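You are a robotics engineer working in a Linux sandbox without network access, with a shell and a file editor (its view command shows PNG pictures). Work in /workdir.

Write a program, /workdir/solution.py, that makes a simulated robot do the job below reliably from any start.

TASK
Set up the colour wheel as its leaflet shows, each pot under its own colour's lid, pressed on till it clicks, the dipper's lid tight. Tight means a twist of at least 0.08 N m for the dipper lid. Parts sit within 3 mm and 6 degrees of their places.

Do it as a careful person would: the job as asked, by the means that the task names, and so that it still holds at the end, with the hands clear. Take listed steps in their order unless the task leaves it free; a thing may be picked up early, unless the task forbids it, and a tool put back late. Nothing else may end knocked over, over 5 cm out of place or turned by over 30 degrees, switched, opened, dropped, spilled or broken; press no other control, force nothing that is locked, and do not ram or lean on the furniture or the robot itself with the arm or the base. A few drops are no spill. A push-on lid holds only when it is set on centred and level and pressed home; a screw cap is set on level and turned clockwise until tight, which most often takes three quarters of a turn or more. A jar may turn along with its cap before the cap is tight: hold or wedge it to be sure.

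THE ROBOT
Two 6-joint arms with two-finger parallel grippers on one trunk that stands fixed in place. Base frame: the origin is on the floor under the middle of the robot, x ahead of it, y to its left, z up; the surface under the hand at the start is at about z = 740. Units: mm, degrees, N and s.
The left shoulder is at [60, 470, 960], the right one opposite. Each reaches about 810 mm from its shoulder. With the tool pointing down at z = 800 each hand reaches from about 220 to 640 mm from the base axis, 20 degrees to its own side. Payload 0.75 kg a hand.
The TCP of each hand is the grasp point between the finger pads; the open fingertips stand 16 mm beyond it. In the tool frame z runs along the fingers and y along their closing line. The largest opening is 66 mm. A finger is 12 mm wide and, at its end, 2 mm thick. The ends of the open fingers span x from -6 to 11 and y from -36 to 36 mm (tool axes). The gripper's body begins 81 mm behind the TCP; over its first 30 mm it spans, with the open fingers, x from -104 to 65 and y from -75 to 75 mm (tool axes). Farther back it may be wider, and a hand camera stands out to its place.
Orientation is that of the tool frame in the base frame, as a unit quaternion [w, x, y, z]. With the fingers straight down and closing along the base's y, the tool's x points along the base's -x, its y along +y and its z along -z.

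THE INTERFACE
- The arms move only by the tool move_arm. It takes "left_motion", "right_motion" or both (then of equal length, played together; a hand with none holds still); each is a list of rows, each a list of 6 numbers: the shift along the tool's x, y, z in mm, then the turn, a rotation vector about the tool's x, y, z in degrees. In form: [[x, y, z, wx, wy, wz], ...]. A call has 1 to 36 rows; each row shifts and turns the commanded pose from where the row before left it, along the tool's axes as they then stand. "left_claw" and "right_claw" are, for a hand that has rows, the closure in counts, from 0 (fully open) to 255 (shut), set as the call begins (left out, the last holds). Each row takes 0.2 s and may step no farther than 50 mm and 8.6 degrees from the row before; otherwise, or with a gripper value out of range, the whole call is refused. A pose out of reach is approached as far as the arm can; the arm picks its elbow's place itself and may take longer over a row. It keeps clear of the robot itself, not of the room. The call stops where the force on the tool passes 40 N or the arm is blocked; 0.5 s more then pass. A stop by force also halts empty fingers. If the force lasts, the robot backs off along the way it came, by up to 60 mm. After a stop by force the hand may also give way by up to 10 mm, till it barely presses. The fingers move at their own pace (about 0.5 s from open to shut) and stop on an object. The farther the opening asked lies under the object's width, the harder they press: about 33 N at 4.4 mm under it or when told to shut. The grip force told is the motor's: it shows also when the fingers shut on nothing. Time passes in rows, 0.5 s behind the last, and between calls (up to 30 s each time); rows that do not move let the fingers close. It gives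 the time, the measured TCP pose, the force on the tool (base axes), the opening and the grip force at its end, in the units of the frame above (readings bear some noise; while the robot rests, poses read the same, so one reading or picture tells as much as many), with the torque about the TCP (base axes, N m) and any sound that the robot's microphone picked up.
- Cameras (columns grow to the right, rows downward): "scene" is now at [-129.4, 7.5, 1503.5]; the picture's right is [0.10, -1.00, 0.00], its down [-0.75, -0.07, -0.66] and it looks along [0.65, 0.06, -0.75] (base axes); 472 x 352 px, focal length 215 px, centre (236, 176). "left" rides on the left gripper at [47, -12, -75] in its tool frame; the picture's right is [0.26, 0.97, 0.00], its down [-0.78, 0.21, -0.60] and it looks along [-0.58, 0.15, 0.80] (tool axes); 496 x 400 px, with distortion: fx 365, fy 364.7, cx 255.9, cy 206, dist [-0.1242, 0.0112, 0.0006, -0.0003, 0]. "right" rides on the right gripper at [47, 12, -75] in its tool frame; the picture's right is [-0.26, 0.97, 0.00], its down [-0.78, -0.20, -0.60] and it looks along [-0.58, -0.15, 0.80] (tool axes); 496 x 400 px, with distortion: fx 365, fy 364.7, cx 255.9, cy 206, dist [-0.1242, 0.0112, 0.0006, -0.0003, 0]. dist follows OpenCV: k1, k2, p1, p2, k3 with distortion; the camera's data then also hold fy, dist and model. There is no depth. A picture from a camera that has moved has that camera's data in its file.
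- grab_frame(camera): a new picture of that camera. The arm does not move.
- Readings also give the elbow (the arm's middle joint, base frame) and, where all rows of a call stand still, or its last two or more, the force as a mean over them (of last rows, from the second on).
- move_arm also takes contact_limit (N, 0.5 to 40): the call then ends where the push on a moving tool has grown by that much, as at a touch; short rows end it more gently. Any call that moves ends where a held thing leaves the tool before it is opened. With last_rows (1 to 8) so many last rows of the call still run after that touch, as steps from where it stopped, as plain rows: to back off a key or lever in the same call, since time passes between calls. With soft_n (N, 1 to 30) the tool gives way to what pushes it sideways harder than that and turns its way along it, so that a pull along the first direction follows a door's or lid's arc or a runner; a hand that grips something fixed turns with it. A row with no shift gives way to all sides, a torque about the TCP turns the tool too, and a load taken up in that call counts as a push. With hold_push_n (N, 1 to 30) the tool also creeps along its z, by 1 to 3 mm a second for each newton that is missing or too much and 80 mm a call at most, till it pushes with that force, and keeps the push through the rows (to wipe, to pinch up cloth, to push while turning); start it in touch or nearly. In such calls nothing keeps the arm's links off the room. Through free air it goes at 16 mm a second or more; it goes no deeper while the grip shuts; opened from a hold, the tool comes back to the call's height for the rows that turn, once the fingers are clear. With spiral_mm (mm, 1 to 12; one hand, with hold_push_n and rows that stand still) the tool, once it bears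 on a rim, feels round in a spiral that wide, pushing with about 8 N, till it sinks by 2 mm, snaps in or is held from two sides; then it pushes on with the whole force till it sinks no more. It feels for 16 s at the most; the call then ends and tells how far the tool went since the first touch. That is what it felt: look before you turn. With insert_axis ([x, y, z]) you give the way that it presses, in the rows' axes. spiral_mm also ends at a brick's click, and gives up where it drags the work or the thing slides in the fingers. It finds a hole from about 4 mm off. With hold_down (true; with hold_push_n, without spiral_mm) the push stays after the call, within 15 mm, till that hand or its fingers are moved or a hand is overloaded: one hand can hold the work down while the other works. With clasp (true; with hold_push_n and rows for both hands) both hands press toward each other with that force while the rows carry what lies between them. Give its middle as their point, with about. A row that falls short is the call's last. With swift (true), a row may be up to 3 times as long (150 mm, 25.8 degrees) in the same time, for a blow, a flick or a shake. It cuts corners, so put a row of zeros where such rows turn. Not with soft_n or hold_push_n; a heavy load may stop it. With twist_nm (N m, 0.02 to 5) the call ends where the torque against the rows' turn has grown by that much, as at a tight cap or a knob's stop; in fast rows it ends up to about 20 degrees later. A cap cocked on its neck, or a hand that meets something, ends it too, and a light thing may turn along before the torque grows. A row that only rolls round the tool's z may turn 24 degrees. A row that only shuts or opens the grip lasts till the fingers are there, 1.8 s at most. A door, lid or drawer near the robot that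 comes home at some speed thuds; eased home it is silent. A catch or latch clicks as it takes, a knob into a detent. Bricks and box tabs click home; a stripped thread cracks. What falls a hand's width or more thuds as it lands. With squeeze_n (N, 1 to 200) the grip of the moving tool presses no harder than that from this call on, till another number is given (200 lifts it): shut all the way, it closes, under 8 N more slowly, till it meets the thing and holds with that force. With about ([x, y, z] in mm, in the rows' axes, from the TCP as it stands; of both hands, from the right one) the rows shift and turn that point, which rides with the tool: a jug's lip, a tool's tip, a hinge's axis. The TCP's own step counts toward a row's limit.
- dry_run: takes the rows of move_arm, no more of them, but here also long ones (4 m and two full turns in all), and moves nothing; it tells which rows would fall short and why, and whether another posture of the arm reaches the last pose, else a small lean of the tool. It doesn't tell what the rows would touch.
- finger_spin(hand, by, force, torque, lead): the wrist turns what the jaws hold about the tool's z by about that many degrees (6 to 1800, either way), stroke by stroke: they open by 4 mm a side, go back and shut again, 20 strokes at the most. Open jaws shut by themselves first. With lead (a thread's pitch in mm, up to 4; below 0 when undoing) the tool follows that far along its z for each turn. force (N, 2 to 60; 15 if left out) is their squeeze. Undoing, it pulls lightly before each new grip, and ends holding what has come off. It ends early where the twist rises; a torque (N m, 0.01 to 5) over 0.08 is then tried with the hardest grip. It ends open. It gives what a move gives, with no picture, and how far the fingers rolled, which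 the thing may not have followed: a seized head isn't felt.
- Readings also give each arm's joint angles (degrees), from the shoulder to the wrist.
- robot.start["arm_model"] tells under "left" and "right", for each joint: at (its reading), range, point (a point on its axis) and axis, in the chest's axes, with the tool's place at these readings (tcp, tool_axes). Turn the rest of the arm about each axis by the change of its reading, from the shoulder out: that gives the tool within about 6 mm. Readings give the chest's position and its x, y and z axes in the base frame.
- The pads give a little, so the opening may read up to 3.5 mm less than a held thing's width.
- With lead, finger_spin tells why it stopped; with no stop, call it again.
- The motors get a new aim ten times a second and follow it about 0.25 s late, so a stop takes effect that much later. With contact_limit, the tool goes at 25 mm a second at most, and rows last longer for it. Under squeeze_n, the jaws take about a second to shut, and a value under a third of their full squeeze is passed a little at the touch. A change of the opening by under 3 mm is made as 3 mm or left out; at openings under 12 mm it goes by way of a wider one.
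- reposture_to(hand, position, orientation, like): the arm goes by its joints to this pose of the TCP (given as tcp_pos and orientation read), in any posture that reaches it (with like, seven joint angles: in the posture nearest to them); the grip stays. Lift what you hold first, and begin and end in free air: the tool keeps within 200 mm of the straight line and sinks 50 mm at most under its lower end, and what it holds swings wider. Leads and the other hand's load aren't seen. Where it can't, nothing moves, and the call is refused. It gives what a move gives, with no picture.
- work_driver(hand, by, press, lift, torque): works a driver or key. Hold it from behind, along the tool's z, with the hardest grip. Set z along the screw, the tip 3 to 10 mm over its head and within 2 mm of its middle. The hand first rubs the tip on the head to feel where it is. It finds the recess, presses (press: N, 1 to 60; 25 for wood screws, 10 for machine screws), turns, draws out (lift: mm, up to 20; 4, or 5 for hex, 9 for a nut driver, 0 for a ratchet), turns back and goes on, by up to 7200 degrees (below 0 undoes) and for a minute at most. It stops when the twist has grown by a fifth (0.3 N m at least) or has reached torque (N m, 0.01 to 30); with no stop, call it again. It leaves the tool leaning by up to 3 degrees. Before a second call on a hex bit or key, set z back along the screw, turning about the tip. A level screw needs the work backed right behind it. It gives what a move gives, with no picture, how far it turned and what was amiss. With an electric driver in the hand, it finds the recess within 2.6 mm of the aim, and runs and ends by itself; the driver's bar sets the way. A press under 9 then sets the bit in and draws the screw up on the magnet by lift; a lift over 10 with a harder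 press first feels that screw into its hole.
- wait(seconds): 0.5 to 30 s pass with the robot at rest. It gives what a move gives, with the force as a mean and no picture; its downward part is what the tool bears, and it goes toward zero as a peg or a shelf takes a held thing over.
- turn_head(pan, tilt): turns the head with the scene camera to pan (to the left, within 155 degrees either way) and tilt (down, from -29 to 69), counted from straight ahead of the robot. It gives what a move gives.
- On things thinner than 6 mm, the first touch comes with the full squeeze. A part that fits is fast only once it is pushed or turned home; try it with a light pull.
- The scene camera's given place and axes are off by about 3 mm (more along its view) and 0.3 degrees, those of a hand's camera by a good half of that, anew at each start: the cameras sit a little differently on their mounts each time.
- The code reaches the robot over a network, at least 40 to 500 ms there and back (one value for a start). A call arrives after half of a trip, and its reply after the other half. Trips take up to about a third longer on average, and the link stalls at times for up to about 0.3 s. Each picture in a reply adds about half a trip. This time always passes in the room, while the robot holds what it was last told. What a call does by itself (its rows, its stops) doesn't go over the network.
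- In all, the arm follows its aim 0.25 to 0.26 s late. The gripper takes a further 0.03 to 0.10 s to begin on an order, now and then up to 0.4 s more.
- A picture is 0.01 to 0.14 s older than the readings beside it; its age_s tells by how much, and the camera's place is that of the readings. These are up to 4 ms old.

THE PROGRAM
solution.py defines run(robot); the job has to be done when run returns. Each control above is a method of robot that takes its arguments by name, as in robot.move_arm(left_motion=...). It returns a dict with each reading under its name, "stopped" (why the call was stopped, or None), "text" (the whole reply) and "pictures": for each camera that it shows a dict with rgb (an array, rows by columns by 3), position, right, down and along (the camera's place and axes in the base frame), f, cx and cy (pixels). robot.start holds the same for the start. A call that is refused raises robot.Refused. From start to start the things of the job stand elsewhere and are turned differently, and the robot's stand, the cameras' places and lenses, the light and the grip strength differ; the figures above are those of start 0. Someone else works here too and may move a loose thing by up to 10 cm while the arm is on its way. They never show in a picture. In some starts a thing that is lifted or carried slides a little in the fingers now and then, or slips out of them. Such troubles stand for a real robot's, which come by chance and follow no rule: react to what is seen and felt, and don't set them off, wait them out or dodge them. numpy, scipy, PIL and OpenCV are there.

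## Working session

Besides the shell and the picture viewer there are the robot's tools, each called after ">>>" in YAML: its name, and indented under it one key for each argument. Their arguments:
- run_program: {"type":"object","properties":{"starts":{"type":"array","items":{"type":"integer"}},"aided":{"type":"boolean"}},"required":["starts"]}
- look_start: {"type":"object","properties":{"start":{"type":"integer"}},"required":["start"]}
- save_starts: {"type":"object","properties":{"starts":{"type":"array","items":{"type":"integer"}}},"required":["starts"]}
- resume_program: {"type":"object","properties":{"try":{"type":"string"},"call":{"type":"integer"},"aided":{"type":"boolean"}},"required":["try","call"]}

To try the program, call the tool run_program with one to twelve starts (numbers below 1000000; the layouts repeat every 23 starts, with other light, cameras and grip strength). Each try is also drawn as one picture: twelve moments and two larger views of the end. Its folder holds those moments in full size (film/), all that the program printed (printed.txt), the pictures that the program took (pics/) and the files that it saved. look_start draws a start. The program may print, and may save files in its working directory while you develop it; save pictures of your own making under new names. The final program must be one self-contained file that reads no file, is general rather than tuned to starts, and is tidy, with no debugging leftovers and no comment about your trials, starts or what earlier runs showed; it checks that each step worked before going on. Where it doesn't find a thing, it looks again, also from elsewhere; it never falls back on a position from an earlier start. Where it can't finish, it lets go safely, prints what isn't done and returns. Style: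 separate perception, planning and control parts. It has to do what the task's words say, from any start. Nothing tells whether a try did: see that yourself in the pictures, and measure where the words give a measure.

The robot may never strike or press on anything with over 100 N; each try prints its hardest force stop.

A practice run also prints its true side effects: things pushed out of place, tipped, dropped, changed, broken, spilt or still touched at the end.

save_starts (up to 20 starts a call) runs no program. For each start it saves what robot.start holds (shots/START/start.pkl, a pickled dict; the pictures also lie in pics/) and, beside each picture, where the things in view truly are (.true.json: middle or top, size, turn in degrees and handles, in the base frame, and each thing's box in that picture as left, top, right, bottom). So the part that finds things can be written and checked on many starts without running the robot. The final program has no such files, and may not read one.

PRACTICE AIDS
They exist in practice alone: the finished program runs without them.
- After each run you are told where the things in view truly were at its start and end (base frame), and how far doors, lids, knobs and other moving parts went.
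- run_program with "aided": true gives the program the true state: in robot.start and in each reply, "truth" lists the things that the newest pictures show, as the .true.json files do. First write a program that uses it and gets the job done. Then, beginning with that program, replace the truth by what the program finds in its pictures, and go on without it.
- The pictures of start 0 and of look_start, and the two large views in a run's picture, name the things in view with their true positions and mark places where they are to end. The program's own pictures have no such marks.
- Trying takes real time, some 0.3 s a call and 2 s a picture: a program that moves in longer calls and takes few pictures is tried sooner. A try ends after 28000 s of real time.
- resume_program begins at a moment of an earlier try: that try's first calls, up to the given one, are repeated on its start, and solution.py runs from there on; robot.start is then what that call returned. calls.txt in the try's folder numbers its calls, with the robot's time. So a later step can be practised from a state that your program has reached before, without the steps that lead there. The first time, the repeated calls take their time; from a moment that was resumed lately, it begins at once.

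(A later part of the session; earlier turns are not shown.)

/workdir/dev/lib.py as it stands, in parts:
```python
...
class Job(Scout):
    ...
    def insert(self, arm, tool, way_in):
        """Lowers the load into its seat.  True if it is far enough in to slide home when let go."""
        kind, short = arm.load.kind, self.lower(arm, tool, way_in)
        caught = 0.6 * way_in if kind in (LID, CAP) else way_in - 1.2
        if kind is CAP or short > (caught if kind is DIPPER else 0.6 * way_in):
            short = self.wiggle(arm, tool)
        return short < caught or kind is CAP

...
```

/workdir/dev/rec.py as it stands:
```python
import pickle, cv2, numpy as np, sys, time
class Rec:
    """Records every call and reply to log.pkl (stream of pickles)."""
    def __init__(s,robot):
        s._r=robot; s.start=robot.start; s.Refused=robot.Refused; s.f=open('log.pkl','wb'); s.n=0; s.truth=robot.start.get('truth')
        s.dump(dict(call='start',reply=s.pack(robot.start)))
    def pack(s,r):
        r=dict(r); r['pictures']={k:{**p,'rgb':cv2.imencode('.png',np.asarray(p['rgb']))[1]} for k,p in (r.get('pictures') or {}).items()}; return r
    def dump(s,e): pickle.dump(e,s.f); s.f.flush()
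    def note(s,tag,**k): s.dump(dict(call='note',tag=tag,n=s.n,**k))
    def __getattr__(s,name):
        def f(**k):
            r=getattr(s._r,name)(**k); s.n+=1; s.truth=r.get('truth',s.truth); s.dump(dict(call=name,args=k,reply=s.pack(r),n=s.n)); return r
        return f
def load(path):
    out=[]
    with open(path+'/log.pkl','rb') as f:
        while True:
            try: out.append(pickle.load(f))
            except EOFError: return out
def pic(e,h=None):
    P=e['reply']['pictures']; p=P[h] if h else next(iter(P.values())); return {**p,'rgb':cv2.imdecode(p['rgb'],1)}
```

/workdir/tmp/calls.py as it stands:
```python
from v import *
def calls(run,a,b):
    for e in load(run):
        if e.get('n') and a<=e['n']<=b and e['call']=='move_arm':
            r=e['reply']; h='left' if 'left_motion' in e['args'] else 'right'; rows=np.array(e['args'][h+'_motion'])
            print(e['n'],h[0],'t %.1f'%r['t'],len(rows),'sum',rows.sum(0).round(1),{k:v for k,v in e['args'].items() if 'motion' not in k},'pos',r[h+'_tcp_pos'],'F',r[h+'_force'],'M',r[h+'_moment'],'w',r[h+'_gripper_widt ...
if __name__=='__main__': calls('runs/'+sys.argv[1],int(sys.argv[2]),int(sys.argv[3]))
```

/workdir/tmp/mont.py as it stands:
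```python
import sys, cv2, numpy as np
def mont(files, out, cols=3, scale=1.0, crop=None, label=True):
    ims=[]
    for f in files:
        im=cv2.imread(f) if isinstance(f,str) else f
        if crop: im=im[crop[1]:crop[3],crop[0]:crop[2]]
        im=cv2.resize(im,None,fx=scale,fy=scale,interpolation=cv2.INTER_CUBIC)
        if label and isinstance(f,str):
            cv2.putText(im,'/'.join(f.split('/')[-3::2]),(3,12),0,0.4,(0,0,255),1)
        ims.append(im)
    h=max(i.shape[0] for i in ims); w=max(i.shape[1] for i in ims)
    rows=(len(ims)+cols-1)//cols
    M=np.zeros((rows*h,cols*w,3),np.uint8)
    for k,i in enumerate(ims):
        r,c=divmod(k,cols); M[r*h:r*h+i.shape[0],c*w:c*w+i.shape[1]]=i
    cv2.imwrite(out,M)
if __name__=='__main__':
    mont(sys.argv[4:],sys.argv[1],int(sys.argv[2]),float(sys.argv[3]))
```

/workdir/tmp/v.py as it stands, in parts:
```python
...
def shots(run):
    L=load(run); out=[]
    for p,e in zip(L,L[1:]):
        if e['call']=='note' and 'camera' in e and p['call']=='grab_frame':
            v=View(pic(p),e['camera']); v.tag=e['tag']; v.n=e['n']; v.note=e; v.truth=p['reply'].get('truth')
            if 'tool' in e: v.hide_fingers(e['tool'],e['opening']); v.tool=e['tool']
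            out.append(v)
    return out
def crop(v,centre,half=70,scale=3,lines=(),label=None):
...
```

View /workdir/runs/025_start3/film.png

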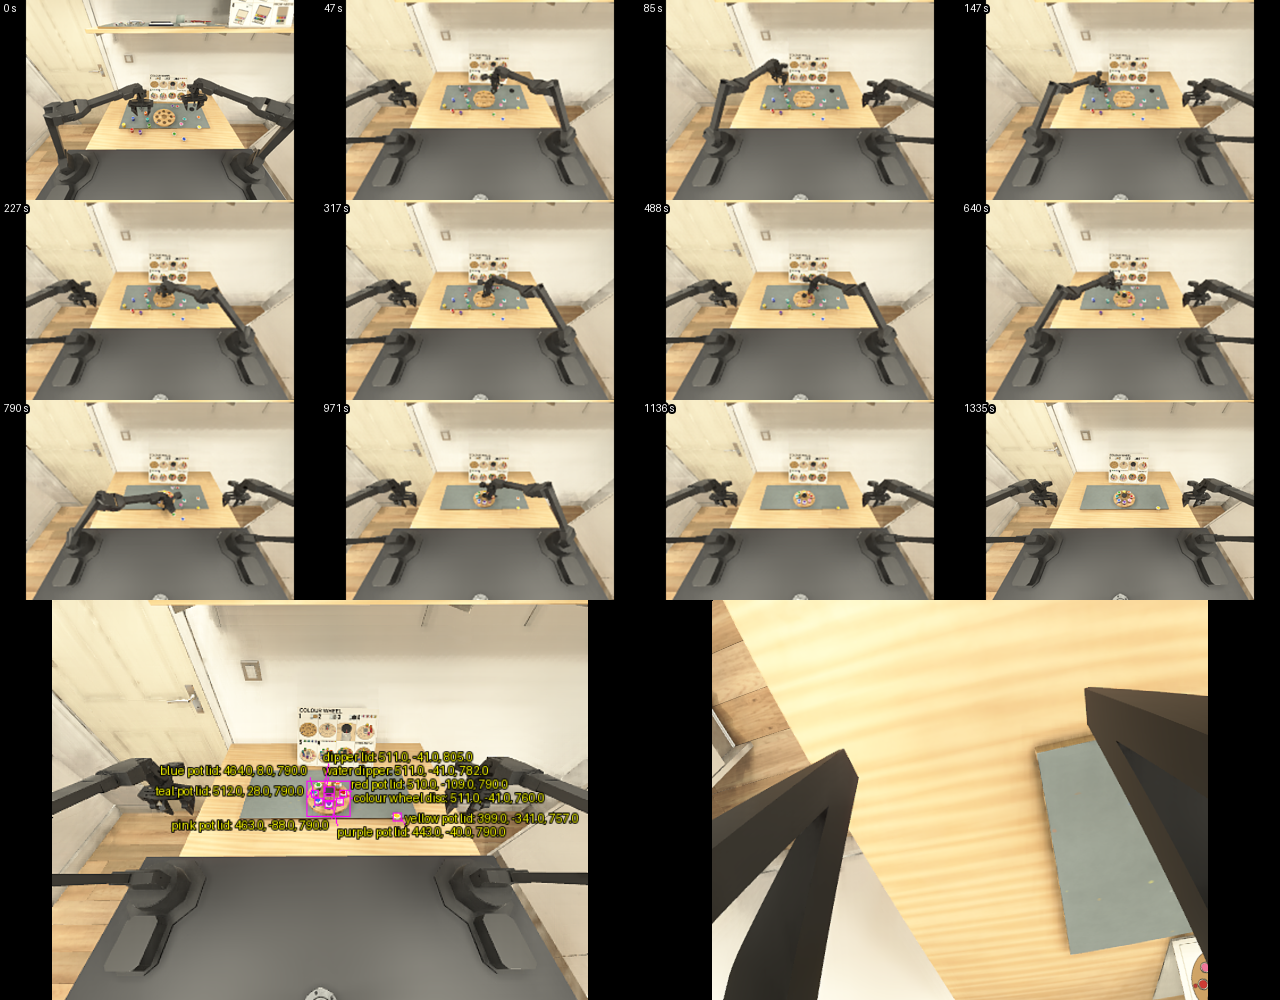

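```bash
cd /workdir && cat > tmp/k1.py <<'E'
from v import *
S={v.n:v for v in shots('runs/025_start3') if v.n in (731,738,759,761,763,765)}
ims=[]
for n in (731,738,759,761,763,765):
    v=S[n]
    c=[511.3,-367.6,760] if n==731 else [561,-88,815] if n==738 else [561,-88,792]
    h=130 if n in(731,738,759) else 60
    ims.append(crop(v,c,h,390/2/h,label=str(n)))
    for e in v.truth:
        if 'orange' in e['name'] or 'wheel' in e['name']: print(n,e['name'],e['centre'],e['tilt'],e['yaw'])
cv2.imwrite('tmp/a.png',np.vstack([np.hstack(ims[:3]),np.hstack(ims[3:])]))
E
python3 tmp/k1.py; python3 tmp/calls.py 025_start3 738 759 | cut -c1-230
```

```text
731 colour wheel disc [511.0, -41.0, 760.0] 0 -91.0
731 orange paint pot [558.0, -89.0, 774.0] 0 102.0
731 orange pot lid [509.0, -367.0, 757.0] 0 70.0
738 colour wheel disc [511.0, -41.0, 760.0] 0 -91.0
738 orange paint pot [558.0, -89.0, 774.0] 0 102.0
738 orange pot lid [561.0, -85.0, 836.0] 1 101.0
759 colour wheel disc [511.0, -41.0, 760.0] 0 -90.0
759 orange paint pot [558.0, -89.0, 774.0] 0 104.0
759 orange pot lid [563.0, -87.0, 792.0] 21 102.0
761 colour wheel disc [511.0, -41.0, 760.0] 0 -90.0
761 orange paint pot [558.0, -89.0, 774.0] 0 104.0
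761 orange pot lid [563.0, -87.0, 792.0] 21 102.0
763 colour wheel disc [511.0, -41.0, 760.0] 0 -90.0
763 orange paint pot [558.0, -89.0, 774.0] 0 104.0
763 orange pot lid [563.0, -87.0, 792.0] 21 102.0
765 colour wheel disc [511.0, -41.0, 760.0] 0 -90.0
765 orange paint pot [558.0, -89.0, 774.0] 0 104.0
765 orange pot lid [563.0, -87.0, 792.0] 21 102.0
739 r t 1056.6 6 sum [ 16.5 -13.8  37.    0.4   0.4   1.4] {} pos [563.4, -95.9, 815.8] F [1.1, -0.5, 2.7] M [-0.04, 0.05, -0.04] w 31.7 27.2  
740 r t 1057.5 1 sum [ 0.4 11.  -0.   0.   0.7 -1.2] {} pos [557.2, -93.6, 811.8] F [-7.8, -6.2, 1.8] M [0.05, -0.02, 0.01] w 31.7 26.7  
741 r t 1058.3 1 sum [ -9.9  -8.9 -16.2   0.4  -2.    0.6] {} pos [559.9, -93.4, 813.7] F [2.4, 2.7, -2.0] M [-0.01, 0.08, -0.01] w 31.7 27.1  
742 r t 1059.5 2 sum [ 3.5  0.2  5.7 -0.6 -0.4  1.1] {} pos [562.1, -93.7, 811.5] F [7.5, 5.4, -0.9] M [-0.08, 0.04, 0.0] w 31.7 27.0  
743 r t 1060.4 1 sum [ 7.7  7.9 13.6 -0.1  2.2 -1.1] {} pos [557.9, -93.4, 807.7] F [-7.0, -5.8, 1.4] M [0.02, -0.01, 0.01] w 31.7 27.0  
744 r t 1061.2 1 sum [ -9.3  -8.2 -15.5   0.4  -1.8   0.6] {} pos [559.4, -93.9, 809.6] F [-1.6, -1.0, -1.5] M [-0.07, -0.03, -0.03] w 31.7 27.6  
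745 r t 1062.3 1 sum [ 8.4  8.4 15.3 -0.2  1.8 -0.7] {} pos [560.0, -93.0, 809.5] F [-6.3, -5.7, 1.5] M [0.04, 0.03, -0.04] w 31.7 26.9  
746 r t 1063.4 2 sum [ -4.6  -8.4 -10.   -0.   -2.2   0.6] {} pos [560.8, -92.6, 809.7] F [5.8, 5.0, 1.8] M [-0.11, 0.1, -0.02] w 31.7 27.0  
747 r t 1064.3 1 sum [ 2.3 -0.7 12.3 -0.   0.8  0.6] {} pos [561.8, -92.5, 809.2] F [-9.2, -6.8, 3.7] M [-0.07, 0.05, 0.04] w 31.7 26.8  
748 r t 1065.2 1 sum [ -2.9  11.3 -11.6  -0.2  -0.8  -1.4] {} pos [562.0, -92.3, 809.2] F [2.2, 0.5, 0.9] M [-0.08, 0.04, -0.06] w 31.7 27.0  
749 r t 1066.2 1 sum [ 1.9  0.2 -0.5  0.   0.   0. ] {} pos [561.1, -92.7, 808.3] F [6.9, 4.8, 0.6] M [-0.08, 0.08, -0.06] w 31.7 27.5  
750 r t 1067.1 1 sum [ 1.1 -1.6 -0.4  0.  -0.   0. ] {} pos [560.5, -92.8, 807.3] F [7.6, 6.1, -0.1] M [-0.06, 0.02, 0.01] w 31.7 27.1  
751 r t 1068.2 1 sum [ -0.9 -10.7  -0.2   0.2  -0.1   0.8] {} pos [560.4, -94.5, 807.3] F [3.3, 3.7, 1.3] M [0.05, -0.1, 0.01] w 31.7 27.2  
752 r t 1069.0 1 sum [ 3.7  2.9 12.4  0.1  1.2  0. ] {} pos [561.9, -94.0, 807.3] F [-7.1, -4.8, 1.8] M [0.04, 0.0, 0.03] w 31.7 27.2  
753 r t 1069.9 1 sum [ 1.9  6.3  3.7 -0.2  0.3 -0.3] {} pos [562.0, -92.7, 806.8] F [-5.6, -4.5, 4.0] M [0.0, -0.04, 0.03] w 31.7 26.9  
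754 r t 1070.7 1 sum [ -6.3  -2.8 -15.7  -0.1  -1.5  -0.2] {} pos [562.2, -92.1, 807.0] F [7.3, 5.6, 0.9] M [-0.02, 0.06, -0.02] w 31.7 27.3  
755 r t 1071.6 1 sum [-0. -0. -0.  0.  0.  0.] {} pos [562.2, -92.1, 807.0] F [7.6, 6.3, -0.2] M [0.0, 0.03, -0.04] w 31.7 26.8  
756 r t 1072.5 1 sum [-0.9 -1.5  4.6  0.4  0.2  0.4] {} pos [562.4, -91.5, 810.8] F [-6.7, -5.3, 0.4] M [0.03, -0.05, -0.02] w 31.7 26.6  
757 r t 1074.1 4 sum [0. 0. 0. 0. 0. 0.] {'squeeze_n': 200.0, 'right_claw': 90} pos [564.5, -91.3, 811.2] F [-0.5, -0.5, -0.4] M [-0.03, 0.05, 0.05] w 42.8 0.0  
758 r t 1076.0 6 sum [ -7.7   1.6 -59.2   0.2  -0.7  -0.5] {} pos [557.5, -98.0, 859.1] F [7.5, 5.3, -1.7] M [0.03, -0.02, 0.03] w 42.8 0.1  
```

View /workdir/tmp/a.png

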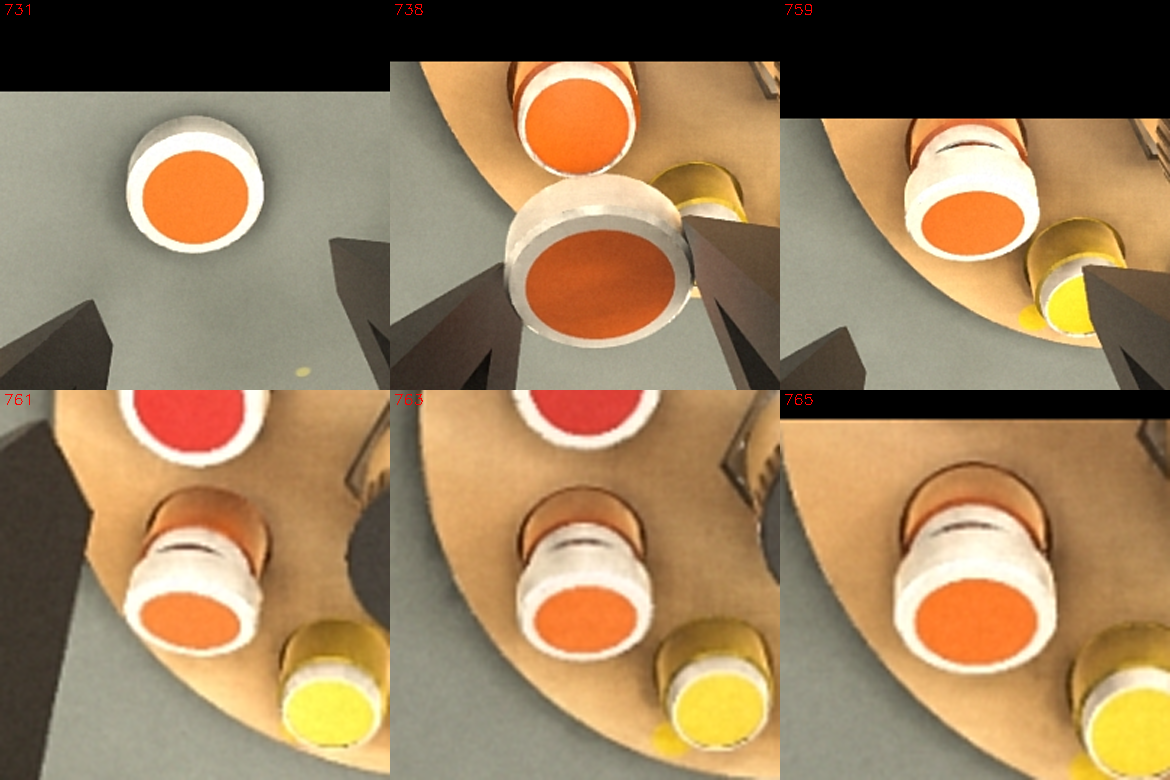

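```bash
cd /workdir && for a in "025_start14 243 305" "025_start16 215 262" "025_start3 376 455"; do set -- $a; echo "== $1"; awk -v a=$2 -v b=$3 '$1>=a && $1<=b' runs/$1/trace.txt | grep -v "settle\|carry\|install\|let_go\|> seat" | cut -c1-200 | head -34; done
```

```text
== 025_start14
 243   wheel True [ 0.9 -0.7 -0.1] 0.2
 243   < recognise pink pot [465.7  10.6 790.9]<0.1@19 [3.  3.  3.  0.1 0.1 0. ] = [465.   11.1 791.7]<0.3@173 ([463.0, 11.0, 774.0], 0, -55.0)
 243   < inspect L pink pot = True
 245    < recognise red pot [510.9 331.9 786. ]<0.0@-21 = [511.5 331.4 785.9]<0.0@-10 ([509.0, 330.0, 769.0], 0, -93.0)
 245    < locate red pot = True
 245    plan red pot [511.5 331.4 785.9]<0.0@-10 Move(1.6 L lean 22 goal None)
 248    < recognise red pot [511.5 331.4 785.9]<0.0@-10 = [510.2 330.4 785.7]<0.1@16 ([509.0, 330.0, 769.0], 0, -93.0)
 250    < pick L red pot [-0.3 -0.1  2.8]<158.0@10 = True
 254     < recognise red pot [516.7  -6.3 830.5]<0.6@-59 = [517.   -7.6 829.7]<0.7@-47 ([515.0, -8.0, 813.0], 1, -162.0)
 254     < hover L [514.3  -9.  794.4]<158.0@-60 = 
 254     wheel True [-0.1  0.1 -0.2] -0.2
 254     < check_seat L = True
 258     < lower L [513.5  -7.7 794.8]<158.0@-60 11.00 = 10.01
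 262     < wiggle L [513.5  -7.7 794.8]<158.0@-60 = 1.92
 265    < seat = True
 266   wheel True [ 0.6 -0.5 -0.2] -0.1
 266   < recognise red pot [514.2  -9.1 790.3]<0.2@-23 [3.  3.  3.  0.1 0.1 0. ] = None ([510.0, -7.0, 777.0], 9, -162.0)
 268   wheel True [1.  0.7 0.7] -0.0
 268   < find_wheel L = [514.5  59.7 769. ]<0.1@-3
 270   < recognise red pot [507.1  -2.4 803. ]<0.0@138 = [507.1  -2.4 803. ]<0.0@138 ([510.0, -7.0, 777.0], 9, -162.0)
 278   < triangulate red pot [507.1  -2.4 803. ]<0.0@138 = [511.   -5.5 793.2]<9.3@134 ([510.0, -7.0, 777.0], 9, -162.0)
 278   < locate red pot = True
 278   < inspect L red pot = False
 280    < recognise red pot [506.9  -8.3 803. ]<0.0@115 = [506.9  -8.3 803. ]<0.0@116 ([510.0, -7.0, 777.0], 9, -162.0)
 286    < triangulate red pot [506.9  -8.3 803. ]<0.0@116 = [511.1  -5.4 792.8]<9.3@135 ([510.0, -7.0, 777.0], 9, -162.0)
 286    < locate red pot = True
 286    plan red pot [511.1  -5.4 792.8]<9.3@135 Move(3.8 R lean 27 goal None)
 289    < recognise red pot [511.1  -5.4 792.8]<9.3@135 = [511.   -5.7 793.3]<9.5@136 ([510.0, -7.0, 777.0], 9, -162.0)
 292    < pick R red pot [ 0.2 -1.2  2.9]<153.0@100 = True
 296     < recognise red pot [512.8  -8.3 836.1]<0.2@-95 = [512.5  -8.3 835.6]<1.1@-145 ([510.0, -8.0, 819.0], 1, 118.0)
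 296     < hover R [514.8  -8.5 793.9]<153.1@21 = 
 296     wheel True [-2.5 -1.   0.1] 0.4
 296     < check_seat R = True
 301     < lower R [513.   -9.4 794.4]<154.0@21 11.00 = 0.19
== 025_start16
 215    wheel True [0.1 0.1 0.1] -0.1
 215    < recognise dipper lid [563.1  50.9 811.8]<0.6@-172 [2.  2.  3.  0.1 0.1 0. ] = [563.5  51.2 810.1]<0.6@-128
 215   < screw = True
 217    < recognise pink pot [670.7 131.  786. ]<0.0@-51 = [671.4 132.5 786. ]<0.0@-57 ([663.0, 133.0, 769.0], 0, -122.0)
 217    < locate pink pot = True
 217    plan pink pot [671.4 132.5 786. ]<0.0@-57 Move(7.7 L lean 31 goal None)
 220    < recognise pink pot [671.4 132.5 786. ]<0.0@-57 = [670.6 133.  785.9]<0.0@-32 ([663.0, 133.0, 769.0], 0, -122.0)
 222    < pick L pink pot [-1.7  1.   2.9]<149.0@-30 = True
 226     < recognise pink pot [511.9   5.5 836.4]<0.8@-177 = [512.5   5.5 836.3]<1.0@176 ([506.0, 5.0, 819.0], 1, -123.0)
 226     < hover L [513.6   4.2 793.5]<149.1@-31 = 
 226     wheel True [-1.  -0.2  1. ] 0.4
 226     < check_seat L = True
 235     < lower L [512.5   4.  794.6]<149.3@-40 11.00 = 11.73
 240     < wiggle L [512.5   4.  794.6]<149.3@-40 = 1.90
 243    < seat = True
 244   wheel True [ 0.7 -0.  -0.1] -0.2
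 244   < recognise pink pot [515.1   2.7 790.7]<0.1@-101 [3.  3.  3.  0.1 0.1 0. ] = [517.6   0.3 792.9]<7.4@-42 ([507.0, 2.0, 777.0], 8, -134.0)
 246   wheel True [-0.4 -0.5  0.4] -0.1
 246   < find_wheel L = [563.7  49.5 769.2]<0.0@15
 248   < recognise pink pot [517.6   0.3 792.9]<7.4@-42 = [517.6   0.2 793.1]<7.0@-46 ([507.0, 2.0, 777.0], 8, -134.0)
 254   < triangulate pink pot [517.6   0.2 793.1]<7.0@-46 = [517.    0.1 793.8]<7.2@-43 ([507.0, 2.0, 777.0], 8, -134.0)
 254   < locate pink pot = True
 254   < inspect L pink pot = False
 256    < recognise pink pot [517.    0.1 793.8]<7.2@-43 = [517.5   0.1 793.9]<6.7@-50 ([507.0, 2.0, 777.0], 8, -134.0)
 262    < triangulate pink pot [517.5   0.1 793.9]<6.7@-50 = [516.8   0.2 793.7]<7.4@-40 ([507.0, 2.0, 777.0], 8, -134.0)
 262    < locate pink pot = True
 262    plan pink pot [516.8   0.2 793.7]<7.4@-40 Move(1.6 R lean 22 goal None)
== 025_start3
 376   wheel True [-0.1  0.2 -0.4] -0.0
 376   < recognise yellow pot [579.6 -40.5 790.4]<0.0@65 [3.  3.  3.  0.1 0.1 0. ] = [578.6 -41.  791.6]<0.3@12 ([578.0, -40.0, 774.0], 0, 79.0)
 376   < inspect R yellow pot = True
 380    < recognise green pot [408.6  92.4 786. ]<0.0@112 = [408.7  92.  786. ]<0.0@128 ([407.0, 93.0, 769.0], 0, -66.0)
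 380    < locate green pot = True
 380    plan green pot [408.7  92.  786. ]<0.0@128 Move(3.6 L lean 27 goal None)
 383    < recognise green pot [408.7  92.  786. ]<0.0@128 = [409.1  93.8 786. ]<0.0@-117 ([407.0, 93.0, 769.0], 0, -66.0)
 385    < pick L green pot [-0.2  1.2  2.9]<153.0@-80 = True
 389     < recognise green pot [559.3  10.4 834.9]<0.3@55 = [559.5  10.5 835. ]<0.3@83 ([558.0, 10.0, 817.0], 0, -36.0)
 389     < hover L [560.1   7.5 794.7]<153.0@-51 = 
 389     wheel True [ 0.8 -0.7  1.3] -0.1
 389     < check_seat L = True
 396     < lower L [560.9   6.6 796. ]<153.1@-51 11.00 = 8.99
 405     < wiggle L [560.9   6.6 796. ]<153.1@-51 = 4.61
 408    < seat = True
 409   wheel True [ 0.6 -0.3 -0.5] -0.2
 409   < recognise green pot [561.6   6.5 791.2]<0.0@99 [3.  3.  3.  0.1 0.1 0. ] = None ([560.0, 11.0, 778.0], 19, -34.0)
 411   wheel True [-0.6 -0.   0.3] 0.4
 411   < find_wheel L = [512.5 -41.2 769.5]<0.0@-37
 413   < recognise green pot [560.7   6.7 791.5]<0.0@-37 = [564.8  12.9 791.5]<0.0@-18 ([560.0, 11.0, 778.0], 19, -34.0)
 419   < triangulate green pot [564.8  12.9 791.5]<0.0@-18 = [563.8  15.1 794.1]<18.6@74 ([560.0, 11.0, 778.0], 19, -34.0)
 419   < locate green pot = True
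 419   < inspect L green pot = False
 421    < recognise green pot [563.8  15.1 794.1]<18.6@74 = [563.4  15.1 794.2]<18.1@73 ([560.0, 11.0, 778.0], 19, -34.0)
 427    < triangulate green pot [563.4  15.1 794.2]<18.1@73 = [564.1  14.9 794.2]<18.8@73 ([560.0, 11.0, 778.0], 19, -34.0)
 427    < locate green pot = True
 427    plan green pot [564.1  14.9 794.2]<18.8@73 Move(4.4 L lean 27 goal None)
 430    < recognise green pot [564.1  14.9 794.2]<18.8@73 = [562.8  15.4 794.7]<19.7@70 ([560.0, 11.0, 778.0], 19, -34.0)
 434    < pick L green pot [-1.2 -0.   2.9]<153.0@0 = True
 438     < recognise green pot [559.5   8.3 839.1]<0.5@140 = [559.4   8.6 839.3]<1.2@150 ([559.0, 8.0, 821.0], 2, -85.0)
 438     < hover L [560.5   7.  795.3]<152.8@-50 = 
 438     wheel True [ 0.7  0.3 -0.3] -0.4
 438     < check_seat L = True
 447     < lower L [561.7   6.6 794.8]<153.4@-51 11.00 = 10.47
```

```bash
cd /workdir && cat dev/rec.py; cat tmp/sum.py; python3 - <<'E'
import sys; sys.path.insert(0,'dev')
from rec import load
L=load('runs/025_start3')
for e in L:
    if e['call']!='note' and 736<=e.get('n',0)<=748:
        print(e['n'],e['call'],list(e['reply'].get('pictures',{}) or {}),[(t['centre'],t['tilt']) for t in e['reply'].get('truth') or [] if t['name']=='orange pot lid'])
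E
sed -n 1,200p src/b_view.py
```

```text
import pickle, cv2, numpy as np, sys, time
class Rec:
    """Records every call and reply to log.pkl (stream of pickles)."""
    def __init__(s,robot):
        s._r=robot; s.start=robot.start; s.Refused=robot.Refused; s.f=open('log.pkl','wb'); s.n=0; s.truth=robot.start.get('truth')
        s.dump(dict(call='start',reply=s.pack(robot.start)))
    def pack(s,r):
        r=dict(r); r['pictures']={k:{**p,'rgb':cv2.imencode('.png',np.asarray(p['rgb']))[1]} for k,p in (r.get('pictures') or {}).items()}; return r
    def dump(s,e): pickle.dump(e,s.f); s.f.flush()
    def note(s,tag,**k): s.dump(dict(call='note',tag=tag,n=s.n,**k))
    def __getattr__(s,name):
        def f(**k):
            r=getattr(s._r,name)(**k); s.n+=1; s.truth=r.get('truth',s.truth); s.dump(dict(call=name,args=k,reply=s.pack(r),n=s.n)); return r
        return f
def load(path):
    out=[]
    with open(path+'/log.pkl','rb') as f:
        while True:
            try: out.append(pickle.load(f))
            except EOFError: return out
def pic(e,h=None):
    P=e['reply']['pictures']; p=P[h] if h else next(iter(P.values())); return {**p,'rgb':cv2.imdecode(p['rgb'],1)}
import sys,re
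def summ(run,parts=None):
    cur=None; out=[]
    for l in open('runs/%s/trace.txt'%run):
        n=l[:5].strip(); s=l[5:].strip()
        if s.startswith('> install'): out.append('\n%s %s:'%(n,s[10:]))
        elif s.startswith('plan'):
            m=re.search(r'Move\((\S+) (\S+) lean (\S+) goal (\S+)',s); out.append('P(%s,%s,%s%s)'%(m[1],m[2],m[3],'' if m[4].startswith('None') else ',via'))
        elif s.startswith('< lower'): out.append('low %s'%s.split('= ')[1])
        elif s.startswith('< wiggle'): out.append('WIG %s'%s.split('= ')[1])
        elif s.startswith('< settle') and 0: out.append(s.split('= ')[1])
        elif s.startswith('< stroke'): out.append('s'+s.split('= ')[1][0])
        elif s.startswith('!!'): out.append('!'+' '.join(s.split()[2:5])[:30].replace('None ','').split('[')[0])
        elif re.match(r'< (pick|inspect|check_seat|press|screw|seat|locate|review)',s) and s.endswith('False'): out.append(s.split()[1].upper()+'-NO')
        elif re.match(r'[<>] (find_wheel|make_room|drag_wheel|turn_over|review)',s) and not (s[0]=='<' and 'find_wheel' not in s): out.append(s.split()[1].upper())
        elif s.startswith('< triangulate'): out.append('TRI'+('-NO' if '= None' in s else ''))
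        elif s.startswith('SLIP') or s.startswith('note'): out.append(s)
        elif 'Traceback' in l: out.append('CRASH')
    text=' '.join(out).replace('!stopped in row ','').replace('!snap','')
    if BRIEF: text='\n'.join(l for l in text.split('\n') if re.search('NO|SLIP|CRASH|TRI|DRAG|TURN|ROOM|note|!|.FIND',l) or l.count('low')>1+l.count('via'))
    print(run,text)
BRIEF=sys.argv[1]=='-b'
for r in sys.argv[1+BRIEF:]: summ(r.replace('runs/',''))
736 move_arm [] [([509.0, -366.0, 829.0], 0)]
737 move_arm [] [([561.0, -86.0, 836.0], 1)]
738 grab_frame ['right'] [([561.0, -85.0, 836.0], 1)]
739 move_arm [] [([563.0, -91.0, 801.0], 0)]
740 move_arm [] [([557.0, -89.0, 797.0], 2)]
741 move_arm [] [([560.0, -89.0, 799.0], 1)]
742 move_arm [] [([562.0, -89.0, 796.0], 0)]
743 move_arm [] [([557.0, -89.0, 792.0], 1)]
744 move_arm [] [([559.0, -89.0, 795.0], 1)]
745 move_arm [] [([559.0, -88.0, 794.0], 2)]
746 move_arm [] [([560.0, -88.0, 794.0], 2)]
747 move_arm [] [([561.0, -88.0, 794.0], 5)]
748 move_arm [] [([561.0, -87.0, 794.0], 6)]


# ======================================================================================
# Perception: pictures and edges
# ======================================================================================

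def finger_line(line, side, opening, along):
    """Tool-frame points at the fractions `along` of a line on one finger."""
    points = line[0] + np.asarray(along)[:, None] * (line[1] - line[0])
    return (points + [0.0, opening / 2, 0.0]) * [1.0, side, 1.0]


def camera_pose(picture):
    axes = np.array([picture["right"], picture["down"], picture["along"]], float).T
    return frame(nearest_rotation(axes), picture["position"])


class View:
    """A picture together with the pose of its camera."""

    def __init__(self, picture, pose):
        self.image = np.asarray(picture["rgb"], np.float32)
        self.focal = np.array([picture["f"], picture.get("fy", picture["f"])], float)
        self.centre = np.array([picture["cx"], picture["cy"]], float) - 0.5
        self.distortion = np.array(picture.get("dist", np.zeros(5)), float)
        self.pose = pose
        self.open = np.ones(self.image.shape[:2], np.float32)

    @property
    def eye(self):
        return self.pose[:3, 3]

    def project(self, points):
        local = (points - self.eye) @ self.pose[:3, :3]
        depth = np.maximum(local[..., 2], 1e-3)
        x, y = local[..., 0] / depth, local[..., 1] / depth
        k1, k2, p1, p2, k3 = self.distortion
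        r2 = np.minimum(x * x + y * y, 2.5)
        gain = 1 + r2 * (k1 + r2 * (k2 + r2 * k3))
        bent = np.stack([x * gain + 2 * p1 * x * y + p2 * (r2 + 2 * x * x),
                         y * gain + 2 * p2 * x * y + p1 * (r2 + 2 * y * y)], -1)
        return np.clip(bent * self.focal + self.centre, -1e4, 1e4)

    def rays(self, pixels):
        """Unit directions, in base axes, of the lines of sight through the pixels."""
        pixels = np.asarray(pixels, float)
        matrix = np.diag([*self.focal, 1.0])
        matrix[:2, 2] = self.centre
        flat = cv2.undistortPointsIter(pixels.reshape(-1, 1, 2), matrix, self.distortion,
                                       None, None, (3, 30, 1e-9)).reshape(pixels.shape)
        return unit(np.concatenate([flat, np.ones_like(flat[..., :1])], -1)) @ self.pose[:3, :3].T

    def on_level(self, pixels, z):
        rays = self.rays(pixels)
        return self.eye + rays * (z - self.eye[2]) / np.minimum(rays[..., 2:], -1e-3)

    def sample(self, pixels, layer=None):
        """Values of the picture, or of a layer of its size, at a list or grid of pixels."""
        grid = np.asarray(pixels, np.float32)
        if grid.ndim == 2:
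            return self.sample(grid[None], layer)[0]
        return cv2.remap(self.image if layer is None else layer, grid[..., 0], grid[..., 1],
                         cv2.INTER_LINEAR, borderMode=cv2.BORDER_CONSTANT)

    def shows(self, points):
        return self.sample(self.project(points), self.open) > 0.99

    def without(self, bodies):
        """This view with the convex outlines of some sets of points marked as covered."""
        other = copy.copy(self)
        other.open = self.open.copy()
        for points in bodies:
            if ((points - self.eye) @ self.pose[:3, 2]).min() > 20:
                hull = cv2.convexHull(np.round(self.project(points)).astype(np.int32))
                cv2.fillConvexPoly(other.open, hull, 0.0)
                cv2.polylines(other.open, [hull], True, 0.0, 3)
        return other

    def hide_fingers(self, tool, opening):
        for side in (-1, 1):
            outline = np.vstack([finger_line(FINGER_FRONT, side, opening, np.linspace(2.8, 0, 12)),
                                 finger_line(FINGER_TIP, side, opening, [1.0, 0.0]),
                                 finger_line(FINGER_BACK, side, opening, np.linspace(0, 1.6, 12))])
            pixels = self.project(apply(tool, outline))
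            corner = [pixels[0, 0] + side * 500, pixels[-1, 1] + 500]
            polygon = np.round(np.vstack([pixels, corner])).astype(np.int32)
            cv2.fillPoly(self.open, [polygon], 0.0)
            cv2.polylines(self.open, [polygon], True, 0.0, 5)


def warmth(colours):
    """High on bright wood, low on the grey mat."""
    return 1.5 * np.log(colours[..., 0] + 10) - np.log(colours[..., 2] + 10)


class Overhead:
    """A view redrawn as from straight above, on a square grid round a centre and on its level."""

    def __init__(self, view, centre, half, pitch):
        self.pitch, self.centre = pitch, centre
        self.grid = self.offsets(half) + centre
        pixels = view.project(self.grid)
        self.colours = view.sample(pixels)
        self.seen = (view.sample(pixels, view.open) > 0.99).astype(np.float32)

    def offsets(self, half):
        count = int(half / self.pitch)
        x, y = np.meshgrid(*[np.arange(-count, count + 1) * self.pitch] * 2, indexing="ij")
        return np.stack([x, y, np.zeros_like(x)], -1)

    def mean(self, layer, zone):
        """A layer's mean over a zone round each point, and the share of the zone in view."""
        kernel = (zone / zone.sum()).astype(np.float32)
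        total, cover = (cv2.filter2D(a.astype(np.float32), -1, kernel, borderType=cv2.BORDER_CONSTANT)
                        for a in (layer * self.seen, self.seen))
        return total / (cover + 1e-3), cover

    def contrast(self, layer, high, low, least=1.0):
        """How much a layer is higher in one zone than in another; it fades where less than the
        share `least` of them is in view."""
        (first, first_cover), (second, second_cover) = self.mean(layer, high), self.mean(layer, low)
        return (first - second) * np.clip(np.minimum(first_cover, second_cover) / least, 0, 1) ** 4

    def roundness(self, inner, outer):
        """How well edges run along a ring round each point, from -1 to 1."""
        colours = cv2.GaussianBlur(np.log(self.colours + 10), (0, 0), 0.7)
        slope = np.gradient(colours, axis=0) + 1j * np.gradient(colours, axis=1)
        edges = (slope ** 2).sum(2) / ((np.abs(slope) ** 2).sum(2) + 0.003) * cv2.erode(self.seen, np.ones((7, 7)))
        offsets = self.offsets(outer) @ [1, 1j, 0]
        zone = (np.abs(offsets) > inner) & (np.abs(offsets) < outer)
        kernel = zone * np.exp(2j * np.angle(offsets)) / zone.sum()
        return sum(cv2.filter2D(part(edges).astype(np.float32), -1, part(kernel).astype(np.float32),
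                                borderType=cv2.BORDER_CONSTANT) for part in (np.real, np.imag))

    def peak(self, layer, reach=np.inf):
        """A layer's highest value within reach of the centre, and its place."""
        layer = np.where(np.abs(self.grid - self.centre).max(2) <= reach, layer, -np.inf)
        index = np.unravel_index(layer.argmax(), layer.shape)
        return layer[index], self.grid[index]


DARKER, BRIGHTER, WHITER, WARMER, ANY = range(5)


class Outline:
    """Edges expected on a body, in its own frame: points, the edges' directions there, the
    way across them, and how the picture changes when going that way."""

    def __init__(self):
        self.points, self.along, self.across = np.zeros((3, 0, 3))
        self.change = np.zeros(0, int)

    def add(self, points, along, across, change):
        self.points = np.vstack([self.points, points])
        self.along = np.vstack([self.along, np.broadcast_to(along, points.shape)])
        self.across = np.vstack([self.across, np.broadcast_to(across, points.shape)])
        self.change = np.r_[self.change, np.full(len(points), change)]
        return self

    def add_circle(self, centre, radius, count, change, keep=None):
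        points, outward = ring(radius, count)
        if keep is not None:
            points, outward = points[keep(outward)], outward[keep(outward)]
        return self.add(points + centre, np.cross(UP, outward), outward, change)


def find_edges(view, pose, outline, span):
    """Looks up to `span` pixels across each point of a posed outline for its edge.
    Gives the edges' pixels, their normals, which were in view and which were found."""
    points = apply(pose, outline.points)
    pixels = view.project(points)
    along = view.project(points + 0.05 * unit(outline.along) @ pose[:3, :3].T) - pixels
    across = view.project(points + 0.05 * outline.across @ pose[:3, :3].T) - pixels
    normals = unit(along[:, ::-1] * [1, -1])
    normals *= np.where((normals * across).sum(1) < 0, -1, 1)[:, None]
    offsets = np.arange(-span - 3, span + 3.1, 0.5)
    probes = pixels[:, None] + offsets[None, :, None] * normals[:, None]
    clear = view.sample(probes, view.open) > 0.99
    slope = 2 * gaussian_filter1d(view.sample(probes), 2, axis=1, order=1)
    inside = view.sample(pixels - 3 * normals)
    lacking = inside.max(1, keepdims=True) - inside + 1.0
    whitening = (slope * (lacking / lacking.sum(1, keepdims=True))[:, None]).sum(2)
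    choices = [-slope.mean(2), slope.mean(2), whitening, slope[..., 0] - slope[..., 2], np.sqrt((slope ** 2).mean(2))]
    strength = np.choose(outline.change[:, None], choices)
    before, middle, after = strength[:, 5:-7], strength[:, 6:-6], strength[:, 7:-5]
    peak = (middle >= before) & (middle > after) & (middle > 2.0) & clear[:, 3:-9] & clear[:, 9:-3]
    enough = np.maximum(8.0, 0.5 * np.where(peak, middle, 0).max(1, keepdims=True))
    score = np.where(peak, np.minimum(middle, enough) * np.exp(-(offsets[6:-6] / span) ** 2), 0)
    best = score.argmax(1)
    a, b, c = (s[np.arange(len(best)), best] for s in (before, middle, after))
    distance = offsets[best + 6] + 0.25 * np.clip((a - c) / np.minimum(a - 2 * b + c, -1e-6), -2, 2)
    in_view = clear[:, len(offsets) // 2]
    return pixels + distance[:, None] * normals, normals, in_view, in_view & (score.max(1) > 0)


class Fit:
    """A fitted pose, with how many outline points were in view and how many lay on edges."""

    def __init__(self, pose, in_view, matched):
        self.pose, self.in_view, self.matched = pose, in_view, matched
```

```bash
cd /workdir && sed -n 200,380p src/b_view.py
```

```text
        self.pose, self.in_view, self.matched = pose, in_view, matched

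    @property
    def share(self):
        return self.matched / max(self.in_view, 1)


def fit_outline(views, pose, outline, spans, doubt, prior=None, slack=0.8):
    """Fits a body's pose to the edges in one or more views, searching ever closer.
    `doubt` is the spread of the prior pose: shifts and turns along the base axes, or a matrix
    with one such step in each column.
    `outline` may be a function of the view and the pose, for edges that depend on them.
    An edge within `slack` pixels of its place counts as a match."""
    prior = pose if prior is None else prior
    stiffness = np.diag(1 / np.square(doubt)) if np.ndim(doubt) == 1 else np.linalg.inv(doubt @ doubt.T)
    in_view, errors = 0, np.zeros(0)
    for span in spans:
        sightings, in_view = [], 0
        for view in views:
            shape = outline(view, pose) if callable(outline) else outline
            pixels, normals, visible, found = find_edges(view, pose, shape, span)
            sightings.append((view, shape.points[found], pixels[found], normals[found]))
            in_view += visible.sum()

        def misfit(trial):
            return np.concatenate([((view.project(apply(trial, points)) - pixels) * normals).sum(1)
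                                   for view, points, pixels, normals in sightings])

        scale = max(0.75 * slack, span / 3)
        for _ in range(3):
            errors = misfit(pose)
            slopes = np.stack([(misfit(nudged(pose, step)) - errors) / step.sum()
                               for step in np.diag([0.01] * 3 + [1e-4] * 3)], 1)
            weights = 1 / (1 + (errors / scale) ** 2) ** 2 / (2 * scale) ** 2
            pull = slopes.T @ (weights * errors) + stiffness @ step_between(prior, pose)
            pose = nudged(pose, -np.linalg.solve(slopes.T @ (slopes * weights[:, None]) + stiffness, pull))
        errors = misfit(pose)
    return Fit(pose, in_view, int((np.abs(errors) < slack).sum()))


def doubt_of(level, height, tilt, spin):
    """Spread of a pose: mm sideways and in height, degrees of tilt and of spin."""
    return np.array([level, level, height, rad(tilt), rad(tilt), rad(spin)])


def locate_camera(pictures, mount):
    """The camera's pose on the hand, from the fingers' outline in its (picture, opening)s."""
    views = {View(picture, mount): opening for picture, opening in pictures}

    def fingers(view, _):
        outline = Outline()
        for side in (-1, 1):
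            for line, ends, across in ((FINGER_TIP, (0.2, 0.8), (0, -side, 1)),
                                       (FINGER_BACK, (0, 1), (-1, -side, 0)),
                                       (FINGER_FRONT, (0, 1), (1, 0, 1))):
                points = finger_line(line, side, views[view], np.linspace(*ends, 8))
                outline.add(points, points[1] - points[0], across, BRIGHTER)
        return outline

    fit = fit_outline(list(views), np.eye(4), fingers, (16, 10, 6, 3, 2), doubt_of(3, 3, 0.01, 0.01))
    return inverse(fit.pose) @ mount


# ======================================================================================
# Perception: the mat and the wheel
# ======================================================================================

def search_mat(view, centre):
    """The pose of the grey mat, which lies under the given point, on the wooden table."""
    plan = Overhead(view, np.r_[centre[:2], MAT_Z], 800, 6.0)
    best = (-np.inf, None)
    for spin in rad(np.arange(-12, 13, 2)):
        off = (np.abs(plan.offsets(480) @ turn_z(spin))[..., :2] - MAT_HALF).max(2)
        score, place = plan.peak(plan.contrast(warmth(plan.colours), abs(off - 14) < 12, abs(off + 14) < 12, 0.5), 300)
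        best = max(best, (score, frame(turn_z(spin), place)), key=lambda found: found[0])
    return best[1]


def mat_outline():
    outline = Outline()
    for outward in direction(np.arange(4) * np.pi / 2):
        along = np.cross(UP, outward)
        spread = np.abs(along[:2]) @ MAT_HALF - 15
        outline.add(outward * np.r_[MAT_HALF, 0.0] + np.arange(-spread, spread, 12)[:, None] * along, along, outward, WARMER)
    return outline


def well_direction(colour):
    """Direction of a colour's well in the wheel's frame, whose x points at the yellow dot."""
    return direction(-COLOURS.index(colour) * np.pi / 4)


def wheel_outline(empty_wells=COLOURS, empty_socket=True, dots=True):
    outline = Outline().add_circle(0.0, WHEEL_RADIUS, 160, DARKER)
    for colour in empty_wells:
        outline.add_circle(WELL_RING * well_direction(colour), WELL_RADIUS, 36, BRIGHTER)
    for colour in DOTTED if dots else ():
        outline.add_circle(DOT_RING * well_direction(colour), DOT_RADIUS, 20, ANY)
    for normal in direction(np.pi / 6 + np.arange(6 if empty_socket else 0) * np.pi / 3):
        along = np.cross(UP, normal)
        outline.add(SOCKET_APOTHEM * normal + np.linspace(-11, 11, 10)[:, None] * along,
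                    along, normal, BRIGHTER)
    return outline


def search_wheel(view, guess, reach, empty_wells=COLOURS):
    """Finds the bright wheel and its dark wells within `reach` of a guessed pose and within a
    sixteenth of a turn.  Gives its pose and its contrast, about 1 at best."""
    plan = Overhead(view, guess[:3, 3], reach + WHEEL_RADIUS + 14, 1.5)
    light = np.log(plan.colours.mean(2) + 10)
    wood = (plan.colours[..., 0] > 1.15 * plan.colours[..., 2]).astype(np.float32)
    radius = np.linalg.norm(plan.offsets(23), axis=2)
    well = (np.tanh(2 * plan.contrast(light, abs(radius - 20) < 2.5, radius < 14))
            * plan.mean(wood, radius < 22.5)[0] ** 4)
    radius = np.linalg.norm(plan.offsets(WHEEL_RADIUS + 14), axis=2) - WHEEL_RADIUS
    rim = np.tanh(4 * plan.contrast(warmth(plan.colours), abs(radius + 7) < 5, abs(radius - 8) < 5, least=0.3))
    best = (-np.inf, guess)
    for spin in rad(np.arange(-21, 24, 3)):
        rotation = turn_z(spin) @ guess[:3, :3]
        shifts = [np.round(WELL_RING / plan.pitch * rotation @ well_direction(c)).astype(int) for c in empty_wells]
        total = (3 * rim + sum(np.roll(well, -shift[:2], (0, 1)) for shift in shifts)) / (3 + len(shifts))
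        score, place = plan.peak(total - 0.02 * abs(spin), reach)
        best = max(best, (score, frame(rotation, place)), key=lambda found: found[0])
    return best[1], best[0]


def orient_wheel(views, pose):
    """Turns a wheel pose by eighths so that its x points at the yellow dot."""
    spots = np.vstack([np.zeros((1, 3)), ring(2.5, 6)[0]])
    tints = np.zeros((8, 3))
    for view in views:
        for index, colour in enumerate(COLOURS):
            dot = apply(pose, DOT_RING * well_direction(colour) + spots)
            wood = apply(pose, DOT_RING * turn_z(0.2) @ well_direction(colour) + spots)
            if view.shows(np.vstack([dot, wood])).all():
                dot, wood = (np.log(view.sample(view.project(p)).mean(0) + 10) for p in (dot, wood))
                tints[index] += dot - wood
    tints -= tints.mean(1, keepdims=True)
    expected = {"yellow": (0.3, 0.5, -0.8), "red": (0.8, -0.6, -0.2), "blue": (-0.6, -0.2, 0.8)}
    scores = [sum(tints[(COLOURS.index(colour) + k) % 8] @ expected[colour] for colour in DOTTED)
              for k in range(8)]
    return pose @ frame(turn_z(-np.argmax(scores) * np.pi / 4), 0.0)


def sight_bare_wheel(view, guess, oriented):
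    """The empty wheel's pose as a camera sees it whose own pose is far from sure; None if it
    isn't there.  Unless the guess is `oriented`, its turn is found from the dots."""
    doubt = doubt_of(10, 10, 5, 5)
    pose, contrast = search_wheel(view, guess, 140)
    if contrast < 0.3:
        return None
    pose = fit_outline([view], pose, wheel_outline(empty_socket=False, dots=False), (14, 10, 6, 4), doubt).pose
    fit = fit_outline([view], pose if oriented else orient_wheel([view], pose), wheel_outline(), (8, 5, 3, 2), doubt)
    return fit.pose if fit.matched > 120 and fit.share > 0.55 else None


ArmModel = namedtuple("ArmModel", "chain mount sightings")
ARM_DOUBT = np.r_[rad([1.0, 0.6, 0.6, 2.5, 2.0, 4.0]), [1.5] * 3, 1.2, 1.2, 0.4, [0.3] * 3, rad([0.2] * 3)]


def fit_arms(models, wheel):
    """Fits the errors of one arm or both to their sightings of the wheel, each being joint angles
    and the wheel's pose as seen from the camera.  Gives each arm's true chain and camera mount,
    the wheel's pose and the greatest misfit in mm."""
    spread = np.r_[doubt_of(30, 0.2, 0.05, 10), np.tile(ARM_DOUBT, len(models))]
    weights = np.outer([2.5 / max(1.0, np.linalg.norm(seen[:3, 3]) / 200)
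                        for model in models for _, seen in model.sightings], [1, 1, 1, 150, 150, 150])

    def unpack(scaled):
        errors = scaled * spread
        return ([(model.chain.corrected(own[:12]), nudged(model.mount, own[12:]))
                 for model, own in zip(models, errors[6:].reshape(len(models), -1))], nudged(wheel, errors[:6]))

    def steps(scaled):
        truths, true_wheel = unpack(scaled)
        return np.array([step_between(true_wheel, chain.pose(angles) @ mount @ seen)
                         for model, (chain, mount) in zip(models, truths) for angles, seen in model.sightings])

    best = least_squares(lambda scaled: np.r_[scaled, (steps(scaled) * weights).ravel()], np.zeros(len(spread)),
                         method="lm", xtol=1e-4, ftol=1e-4).x
    return (*unpack(best), np.abs(steps(best)[:, :3]).max())
```

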